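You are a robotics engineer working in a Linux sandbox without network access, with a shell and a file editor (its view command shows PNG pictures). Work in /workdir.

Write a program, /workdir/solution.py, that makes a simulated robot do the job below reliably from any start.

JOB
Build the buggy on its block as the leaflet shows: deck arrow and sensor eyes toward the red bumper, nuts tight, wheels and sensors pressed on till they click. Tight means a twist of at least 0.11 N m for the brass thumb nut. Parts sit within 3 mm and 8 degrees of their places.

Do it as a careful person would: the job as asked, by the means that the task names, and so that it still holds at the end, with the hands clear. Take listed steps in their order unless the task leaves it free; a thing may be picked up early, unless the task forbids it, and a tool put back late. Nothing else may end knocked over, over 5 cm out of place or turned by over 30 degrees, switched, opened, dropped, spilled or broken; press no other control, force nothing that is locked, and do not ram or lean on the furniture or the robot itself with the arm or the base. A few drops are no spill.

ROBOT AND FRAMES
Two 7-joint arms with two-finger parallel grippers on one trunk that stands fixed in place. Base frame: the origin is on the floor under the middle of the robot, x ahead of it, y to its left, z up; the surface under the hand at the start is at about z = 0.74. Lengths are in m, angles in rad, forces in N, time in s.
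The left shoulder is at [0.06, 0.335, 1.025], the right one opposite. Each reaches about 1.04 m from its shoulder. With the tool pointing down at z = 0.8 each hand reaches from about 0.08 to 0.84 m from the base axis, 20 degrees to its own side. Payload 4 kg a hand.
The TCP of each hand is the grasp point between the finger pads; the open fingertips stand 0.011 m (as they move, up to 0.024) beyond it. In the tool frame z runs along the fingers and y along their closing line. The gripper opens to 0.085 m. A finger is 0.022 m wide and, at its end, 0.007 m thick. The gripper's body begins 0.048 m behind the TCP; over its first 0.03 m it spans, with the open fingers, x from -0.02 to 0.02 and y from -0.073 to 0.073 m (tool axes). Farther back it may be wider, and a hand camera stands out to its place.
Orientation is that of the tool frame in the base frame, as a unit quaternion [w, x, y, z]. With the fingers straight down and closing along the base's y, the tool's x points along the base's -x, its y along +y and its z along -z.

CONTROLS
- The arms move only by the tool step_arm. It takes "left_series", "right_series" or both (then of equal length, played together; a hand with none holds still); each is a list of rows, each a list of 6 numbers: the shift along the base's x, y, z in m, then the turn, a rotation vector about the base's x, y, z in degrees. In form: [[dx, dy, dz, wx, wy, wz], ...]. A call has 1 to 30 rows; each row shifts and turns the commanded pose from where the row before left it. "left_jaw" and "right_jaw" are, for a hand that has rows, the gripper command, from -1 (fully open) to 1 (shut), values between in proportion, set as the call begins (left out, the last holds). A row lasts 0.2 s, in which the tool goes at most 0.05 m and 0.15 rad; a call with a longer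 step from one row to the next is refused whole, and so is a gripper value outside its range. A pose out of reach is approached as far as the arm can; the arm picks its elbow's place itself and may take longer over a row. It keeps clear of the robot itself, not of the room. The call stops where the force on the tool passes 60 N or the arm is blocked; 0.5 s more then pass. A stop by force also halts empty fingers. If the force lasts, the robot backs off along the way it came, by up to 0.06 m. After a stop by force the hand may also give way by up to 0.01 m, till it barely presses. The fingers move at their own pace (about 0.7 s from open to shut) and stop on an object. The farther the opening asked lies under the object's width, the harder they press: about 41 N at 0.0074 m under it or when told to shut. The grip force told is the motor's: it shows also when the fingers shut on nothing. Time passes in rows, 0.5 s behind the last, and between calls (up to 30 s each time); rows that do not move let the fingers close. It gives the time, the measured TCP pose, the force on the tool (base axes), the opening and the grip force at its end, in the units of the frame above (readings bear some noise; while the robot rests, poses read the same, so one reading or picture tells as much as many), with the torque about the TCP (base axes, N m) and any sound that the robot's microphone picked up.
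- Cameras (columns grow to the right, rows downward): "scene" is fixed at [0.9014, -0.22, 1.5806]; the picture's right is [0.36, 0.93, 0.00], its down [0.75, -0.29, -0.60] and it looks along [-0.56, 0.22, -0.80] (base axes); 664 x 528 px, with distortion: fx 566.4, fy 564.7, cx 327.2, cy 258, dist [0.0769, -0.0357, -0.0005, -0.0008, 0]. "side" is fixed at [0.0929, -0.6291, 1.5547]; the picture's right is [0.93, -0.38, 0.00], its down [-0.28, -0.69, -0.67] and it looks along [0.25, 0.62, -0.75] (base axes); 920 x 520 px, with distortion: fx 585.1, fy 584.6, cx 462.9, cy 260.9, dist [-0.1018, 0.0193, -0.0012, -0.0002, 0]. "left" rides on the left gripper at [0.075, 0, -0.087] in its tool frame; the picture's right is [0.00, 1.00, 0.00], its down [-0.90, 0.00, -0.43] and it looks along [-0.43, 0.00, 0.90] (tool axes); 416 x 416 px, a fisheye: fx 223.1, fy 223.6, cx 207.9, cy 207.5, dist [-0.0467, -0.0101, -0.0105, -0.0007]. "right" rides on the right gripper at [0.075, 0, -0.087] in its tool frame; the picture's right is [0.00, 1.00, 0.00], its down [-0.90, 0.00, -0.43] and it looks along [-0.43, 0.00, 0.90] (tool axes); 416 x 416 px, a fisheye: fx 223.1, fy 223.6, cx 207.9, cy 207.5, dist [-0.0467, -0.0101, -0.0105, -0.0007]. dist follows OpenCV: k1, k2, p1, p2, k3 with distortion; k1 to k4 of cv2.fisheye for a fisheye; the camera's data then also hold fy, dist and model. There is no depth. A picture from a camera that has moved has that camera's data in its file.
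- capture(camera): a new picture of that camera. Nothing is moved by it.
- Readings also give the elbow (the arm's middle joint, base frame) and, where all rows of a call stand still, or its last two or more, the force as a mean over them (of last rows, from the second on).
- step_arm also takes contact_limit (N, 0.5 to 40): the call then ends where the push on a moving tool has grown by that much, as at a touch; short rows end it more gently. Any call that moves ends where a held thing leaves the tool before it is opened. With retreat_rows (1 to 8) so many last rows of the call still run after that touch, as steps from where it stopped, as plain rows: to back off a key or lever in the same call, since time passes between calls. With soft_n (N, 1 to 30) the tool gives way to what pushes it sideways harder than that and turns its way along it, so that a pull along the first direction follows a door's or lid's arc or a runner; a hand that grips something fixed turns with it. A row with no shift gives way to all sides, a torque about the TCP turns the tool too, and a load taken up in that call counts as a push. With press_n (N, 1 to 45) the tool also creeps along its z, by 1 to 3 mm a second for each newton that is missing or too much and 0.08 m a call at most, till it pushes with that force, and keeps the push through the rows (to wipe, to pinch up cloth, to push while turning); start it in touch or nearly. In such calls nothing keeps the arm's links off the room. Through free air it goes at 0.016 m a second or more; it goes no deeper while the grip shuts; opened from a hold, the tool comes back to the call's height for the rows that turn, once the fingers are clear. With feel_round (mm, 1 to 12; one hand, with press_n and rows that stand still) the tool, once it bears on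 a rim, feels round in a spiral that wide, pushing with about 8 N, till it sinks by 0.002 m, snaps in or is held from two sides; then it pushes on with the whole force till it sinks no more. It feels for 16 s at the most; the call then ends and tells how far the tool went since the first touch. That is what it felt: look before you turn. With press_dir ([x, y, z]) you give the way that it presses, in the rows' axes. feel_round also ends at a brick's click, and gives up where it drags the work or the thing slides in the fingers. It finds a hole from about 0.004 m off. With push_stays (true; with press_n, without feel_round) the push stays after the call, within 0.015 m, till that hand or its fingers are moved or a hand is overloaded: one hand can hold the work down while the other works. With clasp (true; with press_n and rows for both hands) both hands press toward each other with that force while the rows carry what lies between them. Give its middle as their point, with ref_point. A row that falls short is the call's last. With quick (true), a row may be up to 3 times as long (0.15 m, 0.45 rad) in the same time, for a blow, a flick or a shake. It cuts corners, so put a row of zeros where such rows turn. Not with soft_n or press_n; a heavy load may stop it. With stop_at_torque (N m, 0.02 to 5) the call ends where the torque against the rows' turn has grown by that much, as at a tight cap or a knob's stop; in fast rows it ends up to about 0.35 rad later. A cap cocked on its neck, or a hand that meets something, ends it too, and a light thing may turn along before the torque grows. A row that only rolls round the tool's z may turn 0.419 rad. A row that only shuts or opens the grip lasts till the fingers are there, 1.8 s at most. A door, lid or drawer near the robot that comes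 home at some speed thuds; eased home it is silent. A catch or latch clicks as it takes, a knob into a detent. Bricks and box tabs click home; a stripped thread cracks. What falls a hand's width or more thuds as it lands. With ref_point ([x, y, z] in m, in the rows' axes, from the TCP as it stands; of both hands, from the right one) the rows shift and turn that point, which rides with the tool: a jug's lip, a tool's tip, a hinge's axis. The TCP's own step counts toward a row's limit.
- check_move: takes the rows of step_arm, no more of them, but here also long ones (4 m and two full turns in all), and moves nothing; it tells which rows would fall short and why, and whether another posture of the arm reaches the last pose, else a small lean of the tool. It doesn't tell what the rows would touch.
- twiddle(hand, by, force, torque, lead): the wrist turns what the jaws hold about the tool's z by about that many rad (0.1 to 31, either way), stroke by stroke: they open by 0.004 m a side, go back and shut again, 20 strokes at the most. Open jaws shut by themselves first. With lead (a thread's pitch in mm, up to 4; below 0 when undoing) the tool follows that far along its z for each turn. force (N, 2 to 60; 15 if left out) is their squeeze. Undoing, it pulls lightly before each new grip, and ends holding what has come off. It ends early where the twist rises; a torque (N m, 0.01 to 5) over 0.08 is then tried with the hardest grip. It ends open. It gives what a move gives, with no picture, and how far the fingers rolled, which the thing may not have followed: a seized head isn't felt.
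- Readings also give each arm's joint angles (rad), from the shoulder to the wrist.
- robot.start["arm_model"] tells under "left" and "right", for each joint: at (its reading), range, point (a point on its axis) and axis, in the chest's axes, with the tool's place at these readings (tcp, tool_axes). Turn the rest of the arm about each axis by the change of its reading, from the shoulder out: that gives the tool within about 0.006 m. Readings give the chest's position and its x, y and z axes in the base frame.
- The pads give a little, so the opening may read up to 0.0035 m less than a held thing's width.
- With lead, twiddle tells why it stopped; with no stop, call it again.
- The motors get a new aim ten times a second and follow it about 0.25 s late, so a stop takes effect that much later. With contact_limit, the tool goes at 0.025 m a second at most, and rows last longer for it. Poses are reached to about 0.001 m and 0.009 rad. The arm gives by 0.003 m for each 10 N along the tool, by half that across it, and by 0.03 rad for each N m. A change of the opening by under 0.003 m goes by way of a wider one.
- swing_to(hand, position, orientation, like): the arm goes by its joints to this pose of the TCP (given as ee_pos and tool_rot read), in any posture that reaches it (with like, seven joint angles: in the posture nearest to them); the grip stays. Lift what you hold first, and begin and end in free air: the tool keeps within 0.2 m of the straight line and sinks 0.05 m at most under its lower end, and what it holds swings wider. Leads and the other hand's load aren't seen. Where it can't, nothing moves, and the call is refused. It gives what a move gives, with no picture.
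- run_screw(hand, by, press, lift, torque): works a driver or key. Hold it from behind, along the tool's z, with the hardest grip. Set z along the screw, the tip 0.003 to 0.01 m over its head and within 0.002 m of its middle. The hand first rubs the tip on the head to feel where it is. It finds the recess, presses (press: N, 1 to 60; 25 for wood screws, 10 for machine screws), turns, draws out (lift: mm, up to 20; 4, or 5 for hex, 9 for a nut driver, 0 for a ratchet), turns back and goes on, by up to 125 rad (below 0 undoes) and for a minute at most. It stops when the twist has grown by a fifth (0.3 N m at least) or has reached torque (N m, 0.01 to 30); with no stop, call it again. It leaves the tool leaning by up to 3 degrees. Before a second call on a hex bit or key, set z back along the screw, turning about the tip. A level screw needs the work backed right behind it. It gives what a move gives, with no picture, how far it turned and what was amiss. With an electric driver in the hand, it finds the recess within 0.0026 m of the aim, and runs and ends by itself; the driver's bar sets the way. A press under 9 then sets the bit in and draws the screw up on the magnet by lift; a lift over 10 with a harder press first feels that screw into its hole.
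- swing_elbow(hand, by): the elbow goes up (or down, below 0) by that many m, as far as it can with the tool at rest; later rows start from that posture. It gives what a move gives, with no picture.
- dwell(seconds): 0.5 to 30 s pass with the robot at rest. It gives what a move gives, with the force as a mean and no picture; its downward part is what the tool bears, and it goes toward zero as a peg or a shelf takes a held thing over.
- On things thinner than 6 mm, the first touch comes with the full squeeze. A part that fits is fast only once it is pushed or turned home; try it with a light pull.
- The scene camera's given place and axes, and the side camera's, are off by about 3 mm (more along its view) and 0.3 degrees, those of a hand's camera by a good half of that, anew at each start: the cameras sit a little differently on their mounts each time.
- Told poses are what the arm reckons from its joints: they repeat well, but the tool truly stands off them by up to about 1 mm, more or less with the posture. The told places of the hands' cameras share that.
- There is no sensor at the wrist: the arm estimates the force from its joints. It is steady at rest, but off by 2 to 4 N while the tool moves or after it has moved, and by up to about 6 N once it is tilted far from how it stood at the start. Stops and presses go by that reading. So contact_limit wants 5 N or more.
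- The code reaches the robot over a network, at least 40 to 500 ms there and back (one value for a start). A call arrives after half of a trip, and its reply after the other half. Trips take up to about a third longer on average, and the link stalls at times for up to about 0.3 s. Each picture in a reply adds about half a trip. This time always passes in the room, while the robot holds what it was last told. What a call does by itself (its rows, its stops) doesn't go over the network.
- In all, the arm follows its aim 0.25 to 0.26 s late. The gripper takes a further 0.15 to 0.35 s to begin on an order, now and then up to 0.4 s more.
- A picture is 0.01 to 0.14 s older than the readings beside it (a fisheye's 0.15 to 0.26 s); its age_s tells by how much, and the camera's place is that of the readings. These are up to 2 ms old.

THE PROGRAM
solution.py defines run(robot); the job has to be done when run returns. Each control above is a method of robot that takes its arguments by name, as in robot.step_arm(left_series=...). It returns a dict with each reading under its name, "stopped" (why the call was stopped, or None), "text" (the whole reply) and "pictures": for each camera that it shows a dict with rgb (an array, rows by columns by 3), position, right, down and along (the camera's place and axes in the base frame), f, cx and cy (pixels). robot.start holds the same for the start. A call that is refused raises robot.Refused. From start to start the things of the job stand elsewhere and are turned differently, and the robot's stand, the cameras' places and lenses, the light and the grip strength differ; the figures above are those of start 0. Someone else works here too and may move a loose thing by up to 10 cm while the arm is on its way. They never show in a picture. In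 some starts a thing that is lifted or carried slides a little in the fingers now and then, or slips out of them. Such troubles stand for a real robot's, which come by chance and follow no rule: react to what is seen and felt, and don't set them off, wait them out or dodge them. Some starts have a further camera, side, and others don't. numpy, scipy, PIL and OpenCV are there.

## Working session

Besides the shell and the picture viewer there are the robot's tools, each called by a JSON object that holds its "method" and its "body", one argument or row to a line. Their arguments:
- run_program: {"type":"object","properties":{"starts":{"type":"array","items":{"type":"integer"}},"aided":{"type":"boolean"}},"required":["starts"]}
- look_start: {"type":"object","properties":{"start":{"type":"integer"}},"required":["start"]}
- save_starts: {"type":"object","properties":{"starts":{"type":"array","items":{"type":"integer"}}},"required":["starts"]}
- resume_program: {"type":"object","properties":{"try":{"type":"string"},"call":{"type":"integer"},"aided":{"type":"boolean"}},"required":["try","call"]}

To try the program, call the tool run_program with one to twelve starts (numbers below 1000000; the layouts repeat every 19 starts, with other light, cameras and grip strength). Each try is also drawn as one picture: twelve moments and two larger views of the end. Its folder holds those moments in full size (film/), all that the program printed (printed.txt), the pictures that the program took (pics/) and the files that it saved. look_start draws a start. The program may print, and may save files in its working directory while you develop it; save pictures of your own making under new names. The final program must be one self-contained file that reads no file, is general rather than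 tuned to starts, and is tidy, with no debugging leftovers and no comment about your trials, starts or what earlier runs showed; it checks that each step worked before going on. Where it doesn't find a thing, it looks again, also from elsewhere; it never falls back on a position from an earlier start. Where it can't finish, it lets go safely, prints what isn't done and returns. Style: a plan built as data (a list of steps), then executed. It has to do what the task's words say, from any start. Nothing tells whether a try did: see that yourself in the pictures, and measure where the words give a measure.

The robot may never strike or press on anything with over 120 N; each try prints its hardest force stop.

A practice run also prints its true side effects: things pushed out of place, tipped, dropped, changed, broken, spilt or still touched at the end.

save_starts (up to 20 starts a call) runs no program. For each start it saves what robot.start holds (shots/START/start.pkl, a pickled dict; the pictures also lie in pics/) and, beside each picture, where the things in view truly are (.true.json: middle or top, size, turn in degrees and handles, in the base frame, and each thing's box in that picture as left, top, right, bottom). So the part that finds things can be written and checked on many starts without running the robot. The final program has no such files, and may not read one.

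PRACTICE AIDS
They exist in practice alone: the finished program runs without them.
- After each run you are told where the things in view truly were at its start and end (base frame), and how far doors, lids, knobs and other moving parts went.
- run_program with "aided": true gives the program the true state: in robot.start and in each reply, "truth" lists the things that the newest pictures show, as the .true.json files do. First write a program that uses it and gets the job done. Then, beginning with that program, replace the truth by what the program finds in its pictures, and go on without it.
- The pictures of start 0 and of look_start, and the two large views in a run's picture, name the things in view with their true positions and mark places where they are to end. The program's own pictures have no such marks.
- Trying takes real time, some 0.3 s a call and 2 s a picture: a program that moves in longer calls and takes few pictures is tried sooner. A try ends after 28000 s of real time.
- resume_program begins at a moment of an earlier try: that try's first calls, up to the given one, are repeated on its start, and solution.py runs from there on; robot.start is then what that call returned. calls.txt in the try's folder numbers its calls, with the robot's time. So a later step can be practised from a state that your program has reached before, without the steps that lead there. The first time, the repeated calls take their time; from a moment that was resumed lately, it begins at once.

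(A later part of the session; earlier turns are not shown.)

```bash
cd /workdir && cat src/00_geometry.py src/10_models.py
```

```text
"""Builds the robot buggy on its block, in the order of its leaflet.

Every part is a small model of boxes and cylinders. The hand cameras find a part by its colour, then fit the
model's edges to the picture. The same models serve to plan grips that touch nothing else.
Lengths are in metres; the models are written in millimetres. Poses are 4 x 4 matrices.
"""
from copy import copy
from dataclasses import dataclass
from functools import cached_property, lru_cache

import cv2
import numpy as np
from scipy.optimize import least_squares
from scipy.spatial.transform import Rotation

MM = 0.001
X, Y, Z = np.eye(3)


# ---------------------------------------------------------------- geometry

def ramp(value, low, high):
    return np.clip((value - low) / (high - low), 0, 1)


def wrapped(degrees):
    return (degrees + 180) % 360 - 180


def turn(axis, degrees):
    return Rotation.from_rotvec(np.radians(degrees) * np.asarray(axis, float)).as_matrix()


def pose(position=(0, 0, 0), rotation=np.eye(3)):
    result = np.eye(4)
    result[:3, :3], result[:3, 3] = rotation, position
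    return result


def pose_mm(x, y, z, rotation=np.eye(3)):
    return pose(np.array([x, y, z]) * MM, rotation)


def inverse(frame):
    return pose(-frame[:3, :3].T @ frame[:3, 3], frame[:3, :3].T)


def carry(frame, points):
    return np.asarray(points) @ frame[:3, :3].T + frame[:3, 3]


def shifted(frame, by):
    return pose(frame[:3, 3] + by, frame[:3, :3])


def backed(tool, by):
    """The tool drawn back along its fingers."""
    return shifted(tool, -by * tool[:3, 2])


def unit(vectors):
    return vectors / (np.linalg.norm(vectors, axis=-1, keepdims=True) + 1e-12)


def rotvec(rotation):
    return Rotation.from_matrix(rotation).as_rotvec()


def swing(start, end):
    """The least rotation that takes one direction to another."""
    axis = np.cross(start, end)
    if np.linalg.norm(axis) < 1e-9:
        axis = np.cross(start, X if abs(start[0]) < 0.9 else Y)
    return turn(unit(axis), angle_between(start, end))


def angle_between(a, b):
    return np.degrees(np.arctan2(np.linalg.norm(np.cross(a, b)), np.dot(a, b)))


def nudged(frame, step):
    """The frame shifted by step[:3] and turned about its own origin by step[3:], in the outer axes."""
    return pose(frame[:3, 3] + step[:3], Rotation.from_rotvec(step[3:]).as_matrix() @ frame[:3, :3])


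def difference(frame, reference):
    """The step that nudges the reference onto the frame."""
    return np.r_[frame[:3, 3] - reference[:3, 3], rotvec(frame[:3, :3] @ reference[:3, :3].T)]


def distance(a, b):
    return np.linalg.norm(a[:3, 3] - b[:3, 3])


@lru_cache(maxsize=None)
def surface(half, is_round, spacing):
    ticks = [np.linspace(-h, h, int(2 * h / spacing) + 2) for h in half]
    points = np.stack(np.meshgrid(*ticks, indexing="ij"), -1).reshape(-1, 3)
    points = points[(np.abs(points) > np.array(half) - 1e-9).any(1)]
    if is_round:
        points[:, :2] = unit(points[:, :2]) * np.abs(points[:, :2]).max(1, keepdims=True)
    return points


@dataclass(eq=False)
class Solid:
    """A box, or a cylinder along its own z. Vague solids hide and obstruct, but their edges aren't fitted."""
    frame: np.ndarray
    half: np.ndarray
    is_round: bool
    colour: str = ""
    vague: bool = False

    def moved(self, frame):
        return Solid(frame @ self.frame, self.half, self.is_round, self.colour, self.vague)

    def grown(self, margin):
        return Solid(self.frame, self.half + margin, self.is_round, self.colour, self.vague)

    def hit(self, eye, rays):
        """How far each ray from the eye goes till it meets the solid (inf for never), and which face it meets."""
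        start = (eye - self.frame[:3, 3]) @ self.frame[:3, :3]
        rays = rays @ self.frame[:3, :3] + 1e-12
        a, b = (-self.half - start) / rays, (self.half - start) / rays
        near, far = np.minimum(a, b), np.maximum(a, b)
        if self.is_round:
            square = (rays[:, :2] ** 2).sum(1)
            middle = -(rays[:, :2] @ start[:2]) / square
            reach = middle ** 2 - (start[:2] @ start[:2] - self.half[0] ** 2) / square
            root = np.sqrt(np.abs(reach)) * np.sign(reach)
            near[:, :2], far[:, :2] = (middle - root)[:, None], (middle + root)[:, None]
        entry = near.max(1)
        return np.where((entry < far.min(1)) & (entry > 0), entry, np.inf), near.argmax(1)

    def gap(self, points):
        """Each point's distance from the solid, below zero inside."""
        local = np.abs((points - self.frame[:3, 3]) @ self.frame[:3, :3])
        if self.is_round:
            over = np.stack([np.hypot(local[:, 0], local[:, 1]), local[:, 2]], 1) - self.half[1:]
        else:
            over = local - self.half
        return np.linalg.norm(np.maximum(over, 0), axis=1) + np.minimum(over.max(1), 0)

    def corners(self):
        if self.is_round:
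            angles = np.linspace(0, 2 * np.pi, 24, endpoint=False)
            section = np.stack([np.cos(angles), np.sin(angles)], 1)
        else:
            section = np.array([[1, 1], [1, -1], [-1, -1], [-1, 1]])
        return carry(self.frame, np.array([(*s, end) for end in (-1, 1) for s in section]) * self.half)

    def skin(self, spacing):
        """Points all over the surface."""
        return carry(self.frame, surface(tuple(self.half), self.is_round, spacing))

    def edges(self, eye, spacing):
        """Points on the edges, and on a cylinder's outline as the eye sees it, with their tangents."""
        points, tangents = [], []

        def line(middle, axis):
            length = self.half[axis] - min(3 * MM, 0.2 * self.half[axis])
            if length > 0.5 * MM:
                along = np.linspace(-length, length, int(2 * length / spacing) + 2)
                points.append(middle + along[:, None] * np.eye(3)[axis])
                tangents.append(np.tile(np.eye(3)[axis], (len(along), 1)))

        if self.is_round:
            radius = self.half[0]
            angles = np.linspace(0, 2 * np.pi, max(12, int(2 * np.pi * radius / spacing)), endpoint=False)
            ring = np.stack([np.cos(angles), np.sin(angles), 0 * angles], 1)
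            for end in (-1, 1):
                points.append(ring * radius + end * self.half[2] * Z)
                tangents.append(np.cross(Z, ring))
            local = (eye - self.frame[:3, 3]) @ self.frame[:3, :3]
            off_axis = np.hypot(*local[:2])
            if off_axis > radius:
                for side in (-1, 1):
                    at = np.arctan2(local[1], local[0]) + side * np.arccos(radius / off_axis)
                    line(radius * np.array([np.cos(at), np.sin(at), 0]), 2)
        else:
            for axis in range(3):
                for signs in ((1, 1), (1, -1), (-1, 1), (-1, -1)):
                    line(np.insert(signs, axis, 0) * self.half, axis)
        return carry(self.frame, np.vstack(points)), np.vstack(tangents) @ self.frame[:3, :3].T


def box(x, y, z, colour="", vague=False):
    """A box from its three ranges in millimetres."""
    ranges = np.array([x, y, z], float) * MM
    return Solid(pose(ranges.mean(1)), np.abs(ranges[:, 1] - ranges[:, 0]) / 2, False, colour, vague)


def rod(diameter, span, colour="", at=(0, 0, 0), axis=Z, vague=False):
    """A cylinder that covers a span along an axis through a point, in millimetres."""
    middle = (np.array(at) + np.mean(span) * axis) * MM
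    half = np.array([diameter, diameter, abs(span[1] - span[0])]) * MM / 2
    return Solid(pose(middle, swing(Z, axis)), half, True, colour, vague)


def placed(solids, frame):
    return [solid.moved(frame) for solid in solids]


def corners(solids):
    return np.vstack([solid.corners() for solid in solids])


def first_hit(solids, eye, rays):
    """For each ray the distance to the nearest solid, its index (-1 for none) and its face."""
    depth, index, face = np.full(len(rays), np.inf), np.full(len(rays), -1), np.zeros(len(rays), int)
    for i, solid in enumerate(solids):
        way, radius = solid.frame[:3, 3] - eye, np.linalg.norm(solid.half)
        aimed = np.flatnonzero((rays @ way) ** 2 > way @ way - radius ** 2)
        if len(aimed):
            entry, side = solid.hit(eye, rays[aimed])
            nearer = entry < depth[aimed]
            depth[aimed[nearer]], index[aimed[nearer]], face[aimed[nearer]] = entry[nearer], i, side[nearer]
    return depth, index, face


# ---------------------------------------------------------------- the kit, in its own frames

SIDES = (1, -1)
STUDS = [(86 * a, 36 * b) for a in SIDES for b in SIDES]

# Chassis and deck: x toward the red bumper, z up, the origin in the middle of the plate's top.
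CHASSIS = [
    box((-95.4, 95.4), (-52.6, 52.6), (-4, 0), "blue"),
    box((95.4, 100.2), (-29.2, 29.2), (-4, 6), "red"),
    *[box((-38, 38), (19.1 * b, 22.1 * b), (0, 6.1), "black") for b in SIDES],
    *[box((34.8 * a, 38 * a), (-22.1, 22.1), (0, 6.1), "black") for a in SIDES],
    *[box((-76.5, 76.5), (y * b, (y + 2.9) * b), (0, 6.1), "black") for y in (27.7, 50.45) for b in SIDES],
    *[box(x, (27.7 * b, 53.35 * b), (0, 6.1), "black")
      for x in ((-76.5, -73.6), (-7.3, 7.3), (73.6, 76.5)) for b in SIDES],
    *[rod(4, (0, 34), "steel", (x, y, 0), vague=True) for x, y in STUDS],
]
DECK = [
    box((-96, 96), (-50, 50), (-4, 0), "orange"),
    box((-31, -5), (-13, 13), (0, 25), "black"),
    box((11, 58), (-21.5, 21.5), (0, 5), "green", vague=True),
    box((76.4, 80.4), (-5.6, 5.6), (0, 7.5), "black"),
    rod(12, (25, 25.02), "bore", (-18, 0, 0)),
    *[rod(5.2, (0, 0.02), "bore", (x, y, 0)) for x, y in STUDS],
]
# Battery: its three boxes leave out the bevels; x points away from its black end.
BATTERY = [
    box((-34, 34), (-15.3, 15.3), (-6.3, 6.3), "purple"),
    box((-30.8, 30.8), (-18.5, 18.5), (-6.3, 6.3), "purple"),
    box((-30.8, 30.8), (-15.3, 15.3), (-9.5, 9.5), "purple"),
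    box((-34.02, -34), (-15.3, 15.3), (-6.3, 6.3), "black"),
    box((-20.2, 20.2), (-11.15, 11.15), (9.5, 9.52), "white"),
]
# Motor: x toward the gear end, the shaft along y.
MOTOR = [
    box((-4, 31.7), (-9.35, 9.35), (-9.8, 9.8), "yellow"),
    box((-2.8, 30.5), (-9.35, 9.35), (-11, 11), "yellow"),
    box((-14.5, -4), (-9, 9), (-10, 10), "yellow", vague=True),
    box((-32.5, -14.5), (-7.5, 7.5), (-10, 10), "steel", vague=True),
    rod(5, (9.35, 23.3), "white", (21.1, 0, 0), Y),
]
SPACER = [rod(12, (-11.5, 11.5), "white"), rod(4.8, (-11.52, 11.52), "bore")]
NUT = [rod(16, (-5, 5), "brass"), rod(5.5, (-5.02, 5.02), "bore")]
# Wheel: z out of the hub's socket.
WHEEL = [rod(60, (-11, 11), "black"), rod(47, (-11.02, 11.02), "steel"), rod(11, (11, 14), "white")]
# Scanner and sonar: the origin where they come to rest on their sockets; the sonar's eyes look along x.
SCANNER = [
    rod(44, (0, 14), "black"), rod(40, (14, 26), "black", vague=True), rod(42, (26, 28), "black"),
    rod(24, (28, 28.3), "red"), rod(11.5, (-9, 0), "black"),
]
SONAR = [
    box((-0.8, 0.8), (-22.5, 22.5), (2.5, 22.5), "navy"),
    *[rod(16, (0.8, 12.8), "steel", (0, 13 * b, 12.5), X) for b in SIDES],
    box((-1.25, 1.25), (-5, 5), (0, 2.5), "black", vague=True),
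    box((-0.3, 0.3), (-4.2, 4.2), (-6.5, 0), "steel", vague=True),
]

# The mat has its origin in the middle of its top; the leaflet, in the middle of its lower edge.
MAT = [box((-340, 340), (-170, 170), (-8, 0), "green")]
BLOCK = pose_mm(0, 40, 28)
HOLDERS = [
    box((-92, 92), (-7, 87), (0, 24), "wood"),
    box((152, 312), (-40, 32), (0, 14), "wood"),
    box((265, 286.5), (-122, -104), (0, 15.5), "pink"),
    box((280, 287), (-129, -96.5), (15, 20), "pink"),
    rod(27, (0, 13), "wood", (-181, -112, 0)),
    *[rod(5, (0, 9), "wood", (x, -112, 0)) for x in (-112.5, -67.5, -22.5, 22.5)],
    *[box((x + 18 * a, x + 26 * a), (105, 127), (0, 8), "wood") for x in (-281, -186, 184, 279) for a in SIDES],
    box((-329, -236), (-165, -148), (0, 0.1), "white"),
]
LEAFLET = placed([box((0, 297), (-210, 210), (-4, 0), "white")], pose_mm(0, 0, 6, turn(Y, -60)))
LEAFLET_STAND = [box((20, 190), (-210, 210), (0, 8), "white")]

DOWN = np.diag([-1.0, 1.0, -1.0])
FULL_OPENING = 0.085


def fingertip(opening):
    """How far beyond the TCP the fingers end; their linkage carries them forward as they shut."""
    return np.interp(opening, np.array([0, 21, 38, 50, 60, 70, 85]) * MM,
                     np.array([23.7, 23.7, 22.4, 20.6, 18.6, 16, 10.8]) * MM)


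def gripper(opening):
    """The hand in the tool frame; the two pads come first."""
    w, tip = opening / 2 / MM, fingertip(opening) / MM
    fingers = [((-11, 11), (w, w + 7.3), (tip - 38, tip)),
               ((-9, 9), (w + 7, w + 13.5), (tip - 42, tip - 5.5)),
               ((-19.5, 19.5), (w, w + 16), (tip - 56, tip - 38)),
               ((-14, 14), (w + 14, w + 31), (tip - 64, tip - 42)),
               ((-14, 14), (w + 10, 64 + w / 4), (-92, tip - 62))]
    return [box(x, (y[0] * side, y[1] * side), z) for x, y, z in fingers for side in SIDES] + [
        box((-20, 20), (-40, 40), (-80, -48)),
        rod(86, (-160, -72)),
        box((45, 98), (-18, 18), (-122, -82)),
        box((-48, 85), (-48, 48), (-330, -150))]


@dataclass(eq=False)
class Grip:
    tool: np.ndarray    # the tool's pose in the part's frame
    width: float
    cost: float


def pinches(point, closing, width, reaches, cost=0.0, tilts=range(0, 360, 15)):
    """Grips at a point of a part from all round a closing line, in millimetres.

    Each reach tells how far the fingertips pass the point, how far off their middle it lies, and what that costs.
    """
    result = []
    for line in (closing, -closing):
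        upright = np.stack([np.cross(line, -Z), line, -Z], 1)
        for tilt in tilts:
            axes = upright @ turn(Y, tilt)
            for depth, aside, extra in reaches:
                for side in {aside, -aside}:
                    tcp = np.array(point) * MM + axes @ [side * MM, 0, depth * MM - fingertip(width * MM)]
                    result.append(Grip(pose(tcp, axes), width * MM, cost + extra))
    return result


@dataclass(eq=False)
class Kind:
    name: str
    solids: list
    colours: tuple      # those that tell it from what lies around; it is sought by the first
    turns: list         # the rotations that leave it the same
    rests: list         # the ways in which it can lie, the usual ones first
    grips: list
    usual: int = 1      # how many of the rests are usual

    @property
    def is_round(self):
        return len(self.turns) > 2

    def alike(self, frame, reference):
        """Of the frames that give the part the same place and looks, the one turned least from the reference."""
        if not self.is_round:
            return max((frame @ pose(rotation=spin) for spin in self.turns), key=lambda f: np.vdot(f[:3, :3], reference[:3, :3]))
        axis = max((frame[:3, :3] @ spin[:, 2] for spin in self.turns), key=lambda a: a @ reference[:3, 2])
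        return pose(frame[:3, 3], swing(reference[:3, 2], axis) @ reference[:3, :3])

    @cached_property
    def skin(self):
        return np.vstack([solid.skin(max(1.5 * MM, self.size / 15)) for solid in self.solids])

    @cached_property
    def size(self):
        return np.linalg.norm(corners(self.solids) - self.middle, axis=1).max()

    @cached_property
    def middle(self):
        points = corners(self.solids)
        return (points.min(0) + points.max(0)) / 2


SAME = [np.eye(3)]
ROUND = [turn(Z, angle) for angle in range(0, 360, 15)]
ROUND_AND_OVER = ROUND + [spin @ turn(Y, 180) for spin in ROUND]

KINDS = {kind.name: kind for kind in (
    Kind("battery", BATTERY, ("purple", "white", "black"), SAME, [turn(X, a) for a in (0, 180, 90, -90)],
         pinches((0, 0, 0), Y, 37, [(0, 0, 0), (0, 12, 1.5), (-3, 0, 1.5)])
         + pinches((0, 0, 0), X, 68, [(0, 0, 1), (-3, 0, 2)])),
    Kind("motor", MOTOR, ("yellow", "white"), SAME, [turn(X, a) for a in (0, 180, 90)],
         pinches((4, 0, 0), Y, 18.8, [(1, 0, 0), (-3.5, 0, 1)]) + pinches((12, 0, 0), Y, 18.8, [(-4.5, 0, 2)]), usual=2),
    Kind("spacer", SPACER, ("white",), ROUND_AND_OVER, [np.eye(3), turn(Y, 90)],
         pinches((0, 0, 6), Y, 12, [(8, 0, 0), (8, 4, 0.3), (3.5, 0, 1), (3.5, 4, 1.2), (3.5, 7.5, 2)])),
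    Kind("deck", DECK, ("orange",), SAME, SAME,
         [grip for line in (X, Y) for grip in pinches((-18, 0, 12), line, 26, [(7, 0, 0)], tilts=(0, -15, 15))]),
    Kind("nut", NUT, ("brass",), ROUND_AND_OVER, [np.eye(3), turn(Y, 90)],
         pinches((0, 0, 0), Y, 16, [(2.5, 0, 0), (1, 0, 1.5), (2.5, 5, 1.5), (2.5, 8, 3)])),
    Kind("wheel", WHEEL, ("steel", "black", "white"), ROUND, [turn(Y, 90), np.eye(3), turn(Y, 172)],
         pinches((0, 0, 0), Y, 60, [(12, 0, 0), (12, 4, 0.5), (6, 0, 1), (6, 6, 2)])),
    Kind("scanner", SCANNER, ("red", "black"), ROUND, [np.eye(3), turn(Y, 90), turn(Y, 180), turn(Y, 30)],
         pinches((0, 0, 10), Y, 44, [(7, 0, 0), (7, 5, 1), (3, 0, 1.5)])),
    Kind("sonar", SONAR, ("navy", "steel"), SAME, [turn(Y, 90), turn(Y, -90)],
         pinches((2, 0, 13), Y, 45, [(7, 0, 0), (7, 4, 0.5), (4, 0, 1), (4, 5, 1.5), (1, 7, 3)]), usual=2),
)}
```

```bash
cd /workdir && cat src/20_vision.py
```

```text
# ---------------------------------------------------------------- seeing

NEUTRAL = ("black", "steel", "white")
MAT_RGB = np.array([100, 125, 110])
# Hue and its tolerance in degrees, and the depth of tint that is too little and enough, from log(r/g) and log(g/b).
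HUES = {"red": (-8, 16, 0.2, 0.35), "orange": (40, 12, 0.2, 0.33), "wood": (62, 12, 0.1, 0.15),
        "yellow": (84, 12, 0.22, 0.4), "brass": (96, 29, 0.27, 0.36), "glare": (100, 17, 0.07, 0.12),
        "green": (157, 14, 0.1, 0.17), "blue": (-140, 20, 0.12, 0.22), "navy": (-120, 20, 0.14, 0.25),
        "purple": (-57, 14, 0.14, 0.25)}


def colour_match(rgb, colour):
    """How much each pixel looks like a colour of the kit, from 0 to 1."""
    r, g, b = np.log(rgb + 6).transpose(2, 0, 1)
    tint, light = (r - g - 0.02) + 1j * (g - b - 0.02), np.maximum(np.maximum(r, g), b)
    neutral = ramp(np.abs(tint), 0.155, 0.09)

    def tinted(name):
        hue, tolerance, little, enough = HUES[name]
        off = np.abs(wrapped(np.degrees(np.angle(tint)) - hue))
        return ramp(off, tolerance + 7, tolerance) * ramp(np.abs(tint), little, enough) * ramp(light, 3, 3.5)

    if colour == "bore":
        return ramp(cv2.morphologyEx(light, cv2.MORPH_BLACKHAT, np.ones((17, 17))), 0.1, 0.35)
    if colour in NEUTRAL:
        return neutral * {"white": ramp(light, 4.2, 4.8), "black": ramp(light, 5.2, 4.8), "steel": 1}[colour]
    if colour == "brass":
        return np.maximum(tinted("brass"), tinted("glare") * ramp(light, 5.05, 5.2))
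    return tinted(colour)


class View:
    """A hand camera's picture, the camera's pose, and the solids that hide part of what it shows."""

    def __init__(self, picture, mount=np.eye(4), hiders=()):
        axes = np.stack([picture["right"], picture["down"], picture["along"]], 1)
        self.told = pose(picture["position"], Rotation.from_matrix(axes).as_matrix())
        self.frame = self.told @ mount
        self.focal = np.array([picture["f"], picture["fy"]])
        self.centre = np.array([picture["cx"], picture["cy"]])
        self.lens = np.asarray(picture["dist"], float)[:4]
        self.rgb = np.asarray(picture["rgb"], np.float32)
        self.hiders = list(hiders)
        self.balance = np.ones(3, np.float32)
        self.maps = {}

    @property
    def eye(self):
        return self.frame[:3, 3]

    def project(self, points):
        local = (points - self.eye) @ self.frame[:3, :3]
        radius = np.hypot(local[..., 0], local[..., 1]) + 1e-12
        angle = np.minimum(np.arctan2(radius, local[..., 2]), 1.3)
        bent = angle * np.polyval([*self.lens[::-1], 1], angle ** 2)
        return self.centre + self.focal * local[..., :2] * (bent / radius)[..., None]

    def rays(self, pixels):
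        flat = ((np.asarray(pixels, float) - self.centre) / self.focal).reshape(-1, 1, 2)
        flat = cv2.fisheye.undistortPoints(flat, np.eye(3), self.lens).reshape(-1, 2)
        return unit(np.c_[flat, np.ones(len(flat))]) @ self.frame[:3, :3].T

    def on_level(self, pixels, height):
        rays = self.rays(pixels)
        return self.eye + rays * ((height - self.eye[2]) / np.minimum(rays[:, 2], -0.05))[:, None]

    def behind(self, solids):
        """The same view, with more that hides."""
        result = copy(self)
        result.hiders = self.hiders + list(solids)
        return result

    def shows(self, points):
        """Which of these points lie in the picture with nothing known in front of them."""
        pixels = self.project(points)
        inside = (np.abs(pixels - self.centre) < 0.97 * self.centre).all(1)
        inside &= np.linalg.norm((pixels - self.centre) / self.focal, axis=1) < 0.97
        depth = first_hit(self.hiders, self.eye, unit(points - self.eye))[0]
        return inside & (depth > np.linalg.norm(points - self.eye, axis=1) - 0.5 * MM)

    def likeness(self, colours):
        """How much each pixel looks like a colour, or like one of several."""
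        if colours not in self.maps:
            self.maps[colours] = (
                np.max([self.likeness(colour) for colour in colours], axis=0) if isinstance(colours, tuple)
                else colour_match(cv2.GaussianBlur(self.rgb, (0, 0), 0.6) * self.balance, colours).astype(np.float32))
        return self.maps[colours]

    def mat_balance(self):
        """The gains that give the green mat its known colour in this picture."""
        r, g, b = np.log(cv2.GaussianBlur(self.rgb, (0, 0), 1.5) + 6).transpose(2, 0, 1)
        mat = (2 * g - r - b > 0.2) & (g > r + 0.03) & (g > b - 0.02) & (g > 3.7)
        return (MAT_RGB / np.median(self.rgb[mat], 0)).astype(np.float32) if mat.sum() > 3000 else None


def sample(image, pixels):
    pixels = pixels.astype(np.float32)
    return cv2.remap(image, pixels[..., 0], pixels[..., 1], cv2.INTER_LINEAR, borderMode=cv2.BORDER_REPLICATE)


def visible_edges(view, solids, frame, colour, spacing=2.5):
    """Points on the model's edges that the view should show, some pixels apart, in the model's frame.

    With them come their tangents, and whether the model's key colour begins (1) or ends (-1) across each.
    """
    eye = carry(inverse(frame), view.eye)
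    pixel = np.linalg.norm(eye) / view.focal[0]
    found = [solid.edges(eye, spacing * pixel) for solid in solids if not solid.vague]
    points, tangents = (np.vstack(part) for part in zip(*found))
    rays = unit(points - eye)
    clear = first_hit(solids, eye, rays)[0] > np.linalg.norm(points - eye, axis=1) - 0.3 * MM
    clear &= np.linalg.norm(np.cross(rays, tangents), axis=1) > 0.25
    points, tangents, rays = points[clear], tangents[clear], rays[clear]
    across = unit(np.cross(rays, tangents))
    colours = np.array([solid.colour for solid in solids] + ["nothing"])
    sides, keep = [], np.ones(len(points), bool)
    for side in (-1, 1):
        _, near, face = first_hit(solids, eye, unit(rays + side * across * 0.2 / view.focal[0]))
        _, farther, _ = first_hit(solids, eye, unit(rays + side * across * 1.5 / view.focal[0]))
        keep &= (colours[near] == colours[farther]) & view.shows(carry(frame, points + side * across * 3 * pixel))
        sides.append((colours[near], np.where(near < 0, 0, face)))
    (before, face_before), (after, face_after) = sides
    keep &= (before != after) | (face_before != face_after)
    change = np.isin(after, colour).astype(int) - np.isin(before, colour)
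    change[(before == "bore") | (after == "bore")] = 0
    return points[keep], tangents[keep], across[keep], change[keep], (before == after)[keep]


def find_edges(view, frame, edges, colour, reach):
    """Searches across each model edge: its pixel, the way across, how far off the real edge is, and how clear."""
    points, tangents, across, change, crease = edges
    pixels = view.project(carry(frame, points))
    along = unit(view.project(carry(frame, points + 1e-4 * tangents)) - pixels)
    normals = along[:, ::-1] * [1, -1]
    normals *= np.sign(((view.project(carry(frame, points + 1e-4 * across)) - pixels) * normals).sum(1))[:, None]
    offsets = np.arange(-np.ceil(reach) - 2, np.ceil(reach) + 2.1, 0.5)
    lines = pixels[:, None] + offsets[:, None] * normals[:, None]
    profile = sum(sample(view.rgb, lines + k * along[:, None]) for k in (-0.8, 0, 0.8)) / 3
    key = sample(view.likeness(colour), lines)
    slope = np.linalg.norm(profile[:, 5:-1] + profile[:, 4:-2] - profile[:, 2:-4] - profile[:, 1:-5], axis=2)
    contrast = slope / (profile[:, 3:-3].sum(2) + 60)
    agreement = np.where(change[:, None] == 0, 0.6, 0.3 + 1.2 * change[:, None] * (key[:, 6:] - key[:, :-6]))
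    strength = ramp(contrast, 0.05, 0.35) * np.clip(agreement, 0.02, 1) * np.where(crease, 0.5, 1)[:, None]
    peak = (slope[:, 1:-1] >= slope[:, :-2]) & (slope[:, 1:-1] > slope[:, 2:])
    offsets = offsets[4:-4]
    merit = peak * strength[:, 1:-1] * np.exp(-(offsets / reach) ** 2)
    row, best = np.arange(len(points)), merit.argmax(1)
    left, middle, right = (slope[row, best + k] for k in range(3))
    fraction = np.clip(0.25 * (left - right) / np.minimum(left - 2 * middle + right, -1e-6), -0.25, 0.25)
    return pixels, normals, offsets[best] + fraction, strength[row, best + 1] * peak[row, best]


@dataclass
class Fit:
    frame: np.ndarray
    support: float      # the share of the expected edges that the pictures bear out
    count: int


def scales(spread):
    return np.r_[np.array(spread[:3]) * MM, np.radians(spread[3:])]


def fit(views, solids, colour, start, spread, reach=6, axes=np.eye(3)):
    """Fits a model's pose to the views. Spread tells how far it may shift along, and turn about, the axes."""
    frame, basis = start, np.kron(np.eye(2), axes) * scales(spread)
    state, support, count = np.zeros(6), 0.0, 0
    for width in [w for w in (16, 11, 8, 6, 4, 3, 2) if w <= reach] + [1.5, 1.2]:
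        seen = [(view, visible_edges(view, solids, frame, colour)) for view in views]
        seen = [(view, edges) for view, edges in seen if len(edges[0])]
        count = sum(len(edges[0]) for _, edges in seen)
        if count < 8:
            return Fit(frame, 0.0, count)
        worth = sum((np.where(edges[3] == 0, 0.6, 1) * np.where(edges[4], 0.5, 1)).sum() for _, edges in seen)
        for _ in range(2):
            rows, trials = [], [nudged(frame, 0.01 * step) for step in basis.T]
            for view, edges in seen:
                pixels, normals, miss, weight = find_edges(view, frame, edges, colour, width)
                moved = view.project(np.array([carry(trial, edges[0]) for trial in trials]))
                rows.append((((moved - pixels) * normals).sum(2).T / 0.01, miss, weight))
            slopes, misses, weights = (np.concatenate(part) for part in zip(*rows))
            step = np.zeros(6)
            for scale in np.array([0.8, 0.5, 0.35, 0.3]) * width:
                trust = weights / (1 + ((misses - slopes @ step) / scale) ** 2) / max(0.5, 0.3 * width) ** 2
                step = np.linalg.solve(slopes.T * trust @ slopes + np.eye(6), slopes.T * trust @ misses - state)
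            state += step
            frame = nudged(start, basis @ state)
            support = (weights * np.exp(-((misses - slopes @ step) / 0.9) ** 2)).sum() / worth
    return Fit(frame, support, count)


def fit_mount(views, frames):
    """How the camera truly sits on the hand, from where views turned different ways each saw the same thing."""
    def split(state):
        return (nudged(frames[0], state[:6] * scales((10, 10, 10, 0.3, 0.3, 5))),
                nudged(np.eye(4), state[6:] * scales((1.5, 1.5, 2.5, 0.2, 0.2, 0.2))))

    def misfit(state):
        thing, mount = split(state)
        errors = [difference(view.told @ mount @ inverse(view.frame) @ frame, thing) for view, frame in zip(views, frames)]
        return np.r_[np.ravel(errors / scales((0.3, 0.3, 0.4, 0.3, 0.3, 0.1))), state]

    return split(least_squares(misfit, np.zeros(12), loss="soft_l1", f_scale=2).x)


def slide(views, solids, colour, start, reach, step, plane=(X, Y)):
    """Slides a model over a plane to where its key colour's borders suit the views best: the pose and the merit."""
    ticks = np.arange(-(reach // step), reach // step + 1) * step * MM
    shifts = np.stack(np.meshgrid(ticks, ticks), -1).reshape(-1, 1, 2) @ np.array(plane)
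    merit, count = np.zeros(len(shifts)), 0
    for view in views:
        points, _, across, change, _ = visible_edges(view, solids, start, colour, spacing=4)
        width = max(0.7 * step * MM, 1.5 * np.linalg.norm(start[:3, 3] - view.eye) / view.focal[0])
        points, across = points[change != 0], (across * change[:, None] * width)[change != 0]
        if len(points):
            inside, outside = (sample(view.likeness(colour), view.project(carry(start, points + side * across) + shifts))
                               for side in SIDES)
            merit, count = merit + (inside - outside).sum(1), count + len(points)
    return shifted(start, shifts[merit.argmax(), 0]), merit.max() / max(count, 1)


def cover(views, solids, colours, frame):
    """How well the colours suit the model: those within its outline are its own, and those just outside aren't."""
    within, outside, solids = {colour: [] for colour in (*colours, "bore")}, [], placed(solids, frame)
    for view in views:
        outline = view.project(corners(solids))
        step = max(0.7, np.ptp(outline, axis=0).max() / 50)
        ticks = [np.arange(low, high, step) for low, high in zip(outline.min(0) - 6 * step, outline.max(0) + 6 * step)]
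        pixels = np.stack(np.meshgrid(*ticks), -1)
        rays = view.rays(pixels)
        depth, index, _ = first_hit(solids, view.eye, rays)
        depth[index < 0] = np.linalg.norm(frame[:3, 3] - view.eye) + 0.05
        clear = view.shows(view.eye + rays * depth[:, None]).reshape(pixels.shape[:2])
        index = index.reshape(pixels.shape[:2])
        for i, solid in enumerate(solids):
            if solid.colour in within:
                within[solid.colour].extend(sample(view.likeness(solid.colour), pixels)[clear & (index == i)])
        away = cv2.distanceTransform((index < 0).astype(np.uint8), cv2.DIST_L2, 3)
        outside.extend(sample(view.likeness(colours), pixels)[clear & (away * step > 1.5) & (away < 5.5)])
    bores = within.pop("bore")
    shares = [sum(matches) / max(len(matches), 10) for matches in within.values()]
    suits = np.average(shares, weights=[len(matches) ** 0.5 + 1e-6 for matches in within.values()])
    return (suits - sum(outside) / max(len(outside), 10)) * (0.5 + 0.5 * (sum(bores) + 7) / (len(bores) + 10))
```

```bash
cd /workdir && cat src/30_hand.py src/45_steps.py
```

```text
# ---------------------------------------------------------------- moving

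STILL = [0.0] * 6
UPPER_ARM, FOREARM, WRIST_TO_TCP = 0.421, 0.314, 0.31
ELBOW_UP = [0, 0.26, 0, 1.66, 0, 1.22, 0]
FAST, SLOW, CREEP = 45 * MM, 15 * MM, 2 * MM      # lengths of a row


class Trouble(Exception):
    """A step didn't work; it may work when tried anew."""


def tool_rotation(yaw, lean=(0, 0, 0)):
    """Fingers down, turned by yaw degrees, then leant by a rotation vector in degrees."""
    return Rotation.from_rotvec(np.radians(lean)).as_matrix() @ turn(Z, yaw) @ DOWN


def yaw_and_lean(rotation):
    lean = swing(-Z, rotation[:, 2])
    flat = lean.T @ rotation @ DOWN
    return np.degrees(np.arctan2(flat[1, 0], flat[0, 0])), np.degrees(rotvec(lean))


def as_row(step):
    return [*map(float, step[:3]), *map(float, np.degrees(step[3:]))]


class Hand:
    """One arm with its gripper and camera."""

    def __init__(self, robot, name):
        self.robot, self.name, self.reading = robot, name, robot.start
        self.side = 1 if name == "left" else -1
        model = robot.start["arm_model"][name]
        self.shoulder = np.array(robot.start["chest position"]) + model["point"][1]
        self.roll_sign = -np.sign(np.dot(model["axis"][6], np.array(model["tool_axes"])[:, 2]))
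        self.aim = self.tool
        self.mount, self.balance = np.eye(4), np.ones(3, np.float32)
        self.load = None        # the part that it holds, with its frame in that of the tool
        self.parked = False
        self.refused = []       # poses that the arm turned out not to reach

    @property
    def tool(self):
        w, x, y, z = self.reading[self.name + "_tool_rot"]
        return pose(self.reading[self.name + "_ee_pos"], Rotation.from_quat([x, y, z, w]).as_matrix())

    @property
    def opening(self):
        return self.reading[self.name + "_grip_width"]

    @property
    def force(self):
        return np.array(self.reading[self.name + "_ft_force"])

    @property
    def joints(self):
        return np.array(self.reading[self.name + "_joint angles"])

    def solids(self):
        """The gripper and its load in the tool frame."""
        return gripper(self.opening) + (self.load.solids if self.load else [])

    def posture(self, tools):
        """With the elbow up: the wrist's distance from the shoulder, its bend, and its roll from mid-range."""
        to_wrist = tools[..., :3, 3] - WRIST_TO_TCP * tools[..., :3, 2] - self.shoulder
        span, way = np.linalg.norm(to_wrist, axis=-1), unit(to_wrist)
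        along = np.clip((span ** 2 + FOREARM ** 2 - UPPER_ARM ** 2) / (2 * span * FOREARM), -1, 1)[..., None]
        forearm = along * way - np.sqrt(1 - along ** 2) * unit(Z - way * way[..., 2:])
        x, y, z = np.einsum("...i,...ij->j...", forearm, tools[..., :3, :3])
        return span, np.degrees(np.arctan2(np.hypot(x, y), z)), np.degrees(np.arctan2(y, x))

    def strain(self, tools):
        """How awkward poses are for the arm: 0 is easy, and from 10 on they are likely out of reach."""
        span, bend, roll = self.posture(tools)
        lean = np.degrees(np.arccos(np.clip(-tools[..., 2, 2], -1, 1)))
        strain = (10 * ramp(span, 0.33, 0.245) ** 2 + 10 * ramp(span, 0.62, 0.728) ** 2 + 10 * ramp(bend, 90, 118) ** 2
                  + 5 * ramp(bend, 30, 5) ** 2 + 10 * ramp(np.abs(roll), 110, 185) ** 2 + (roll / 180) ** 2
                  + (lean / 30) ** 2 + 50 * ((lean > 63) | (span > 0.735) | (span < 0.23) | (bend > 122)))
        for refused in self.refused:
            strain += 20 * ((np.linalg.norm(tools[..., :3, 3] - refused[:3, 3], axis=-1) < 0.07)
                            & ((tools[..., :3, :3] * refused[:3, :3]).sum((-1, -2)) > 2.85))
        return strain

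    def route(self, waypoints):
        """Poses close together through the waypoints, with the wrist rolling the way that its range allows."""
        here, roll = self.aim, np.degrees(self.roll_sign * self.joints[6])
        poses = [here]
        for goal, step in waypoints:
            (yaw, lean), (goal_yaw, goal_lean) = yaw_and_lean(here[:3, :3]), yaw_and_lean(goal[:3, :3])
            by, goal_roll = wrapped(goal_yaw - yaw), self.posture(goal)[2]
            if abs(by) > 20 or distance(goal, here) > 0.1:
                by += 360 * np.round((goal_roll - roll - by) / 360)
                roll = goal_roll
            count = max(distance(goal, here) / step, (abs(by) + np.linalg.norm(goal_lean - lean)) / 8.2)
            count = int(np.ceil(count + 1e-6))
            for k in np.arange(1, count + 1) / count:
                poses.append(pose(here[:3, 3] + k * (goal[:3, 3] - here[:3, 3]),
                                  tool_rotation(yaw + k * by, lean + k * (goal_lean - lean))))
            here = goal
        return poses

    @staticmethod
    def rows(poses):
        return [as_row(difference(after, before)) for before, after in zip(poses, poses[1:])]

    def can_follow(self, *goals):
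        """Asks the robot whether the arm gets through these poses."""
        poses = self.route([(goal, FAST) for goal in goals])
        picks = np.unique(np.linspace(0, len(poses) - 1, 30).round().astype(int))
        try:
            reply = self.robot.check_move(**{self.name + "_series": self.rows([poses[i] for i in picks])})
        except self.robot.Refused:
            return False
        return "fall short" not in reply["text"]

    def call(self, control, **arguments):
        self.parked = False
        self.reading = getattr(self.robot, control)(**arguments)
        return self.reading

    def play(self, rows, opening=None, **options):
        """Runs rows, and tells whether they ran to their end."""
        if opening is not None:
            options[self.name + "_jaw"] = float(np.clip(1 - 2 * opening / FULL_OPENING, -1, 1))
        for first in range(0, len(rows), 30):
            self.call("step_arm", **{self.name + "_series": rows[first:first + 30]}, **options)
            for row in rows[first:first + 30]:
                self.aim = nudged(self.aim, np.r_[row[:3], np.radians(row[3:])])
            off = difference(self.tool, self.aim)
            astray = np.linalg.norm(off[:3]) > 4 * MM or np.linalg.norm(off[3:]) > 0.04
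            if self.reading["stopped"] or astray or "press_n" in options:
                self.aim = self.tool
            if self.reading["stopped"] or astray:
                return False
        return True

    def move(self, *waypoints, opening=None, rest=0, **options):
        """Goes through waypoints, each a pose and the length of a row on the way to it."""
        return self.play(self.rows(self.route(waypoints)) + [STILL] * rest, opening, **options)

    def shift(self, by, step, **options):
        return self.move((shifted(self.aim, by), step), **options)

    def settle(self, goal, way):
        """Takes out what the tool stands off the line that leads to a goal along a way."""
        for _ in range(3):
            off = difference(goal, self.tool)
            off[:3] -= way * (off[:3] @ way)
            if np.linalg.norm(off[:3]) < 0.25 * MM and np.linalg.norm(off[3:]) < 0.004:
                break
            self.move((nudged(self.aim, 0.8 * off), SLOW))

    def set_opening(self, opening):
        self.play([STILL], opening)

    def press(self, way, force, seconds, **options):
        self.play([STILL] * round(seconds / 0.2), press_n=force, press_dir=[*map(float, way)], **options)

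    def unfold(self, goal):
        """Goes to a pose in free air by the joints, which brings the elbow back up."""
        x, y, z, w = Rotation.from_matrix(goal[:3, :3]).as_quat()
        try:
            self.call("swing_to", hand=self.name, position=goal[:3, 3].tolist(), orientation=[w, x, y, z], like=ELBOW_UP)
        except self.robot.Refused:
            return
        self.aim = goal if distance(goal, self.tool) < 4 * MM else self.tool

    def look(self):
        picture = self.robot.capture(camera=self.name)["pictures"][self.name]
        view = View(picture, self.mount, placed(gripper(self.opening)[:-2], self.tool))
        view.balance = self.balance
        return view


# ---------------------------------------------------------------- the leaflet's steps

@dataclass(eq=False)
class Step:
    title: str
    kind: str
    seat: np.ndarray    # where the part belongs, in the frame of the chassis
    depth: float        # how many mm it goes from first meeting its seat till it is home
    finish: str         # "lay", "screw" or "click"
    way: tuple = (0, 0, -1)


CORNERS = [(a, b, f"{end} {side}") for a, end in zip(SIDES, ("front", "rear")) for b, side in zip(SIDES, ("left", "right"))]
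PLAN = [
    Step("battery", "battery", pose_mm(0, 0, 9.5), 6, "lay"),
    *[Step(f"{name} motor", "motor", pose_mm(40.45 * a, 40.5 * b, 11, np.diag([a, b, a * b])), 6, "lay") for a, b, name in CORNERS],
    *[Step(f"{name} spacer", "spacer", pose_mm(86 * a, 36 * b, 11.5), 34, "lay") for a, b, name in CORNERS],
    Step("deck", "deck", pose_mm(0, 0, 27), 11, "lay"),
    *[Step(f"{name} nut", "nut", pose_mm(86 * a, 36 * b, 32), 7, "screw") for a, b, name in CORNERS],
    *[Step(f"{name} wheel", "wheel", pose_mm(61.5 * a, 64 * b, 11, turn(X, 90 * b)), 14, "click", (0, -b, 0)) for a, b, name in CORNERS],
    Step("sonar", "sonar", pose_mm(78.5, 0, 35), 6.5, "click"),
    Step("scanner", "scanner", pose_mm(-18, 0, 52), 9, "click"),
]
SEARCH_ORDER = ("deck", "motor", "battery", "wheel", "scanner", "sonar", "nut", "spacer")
```

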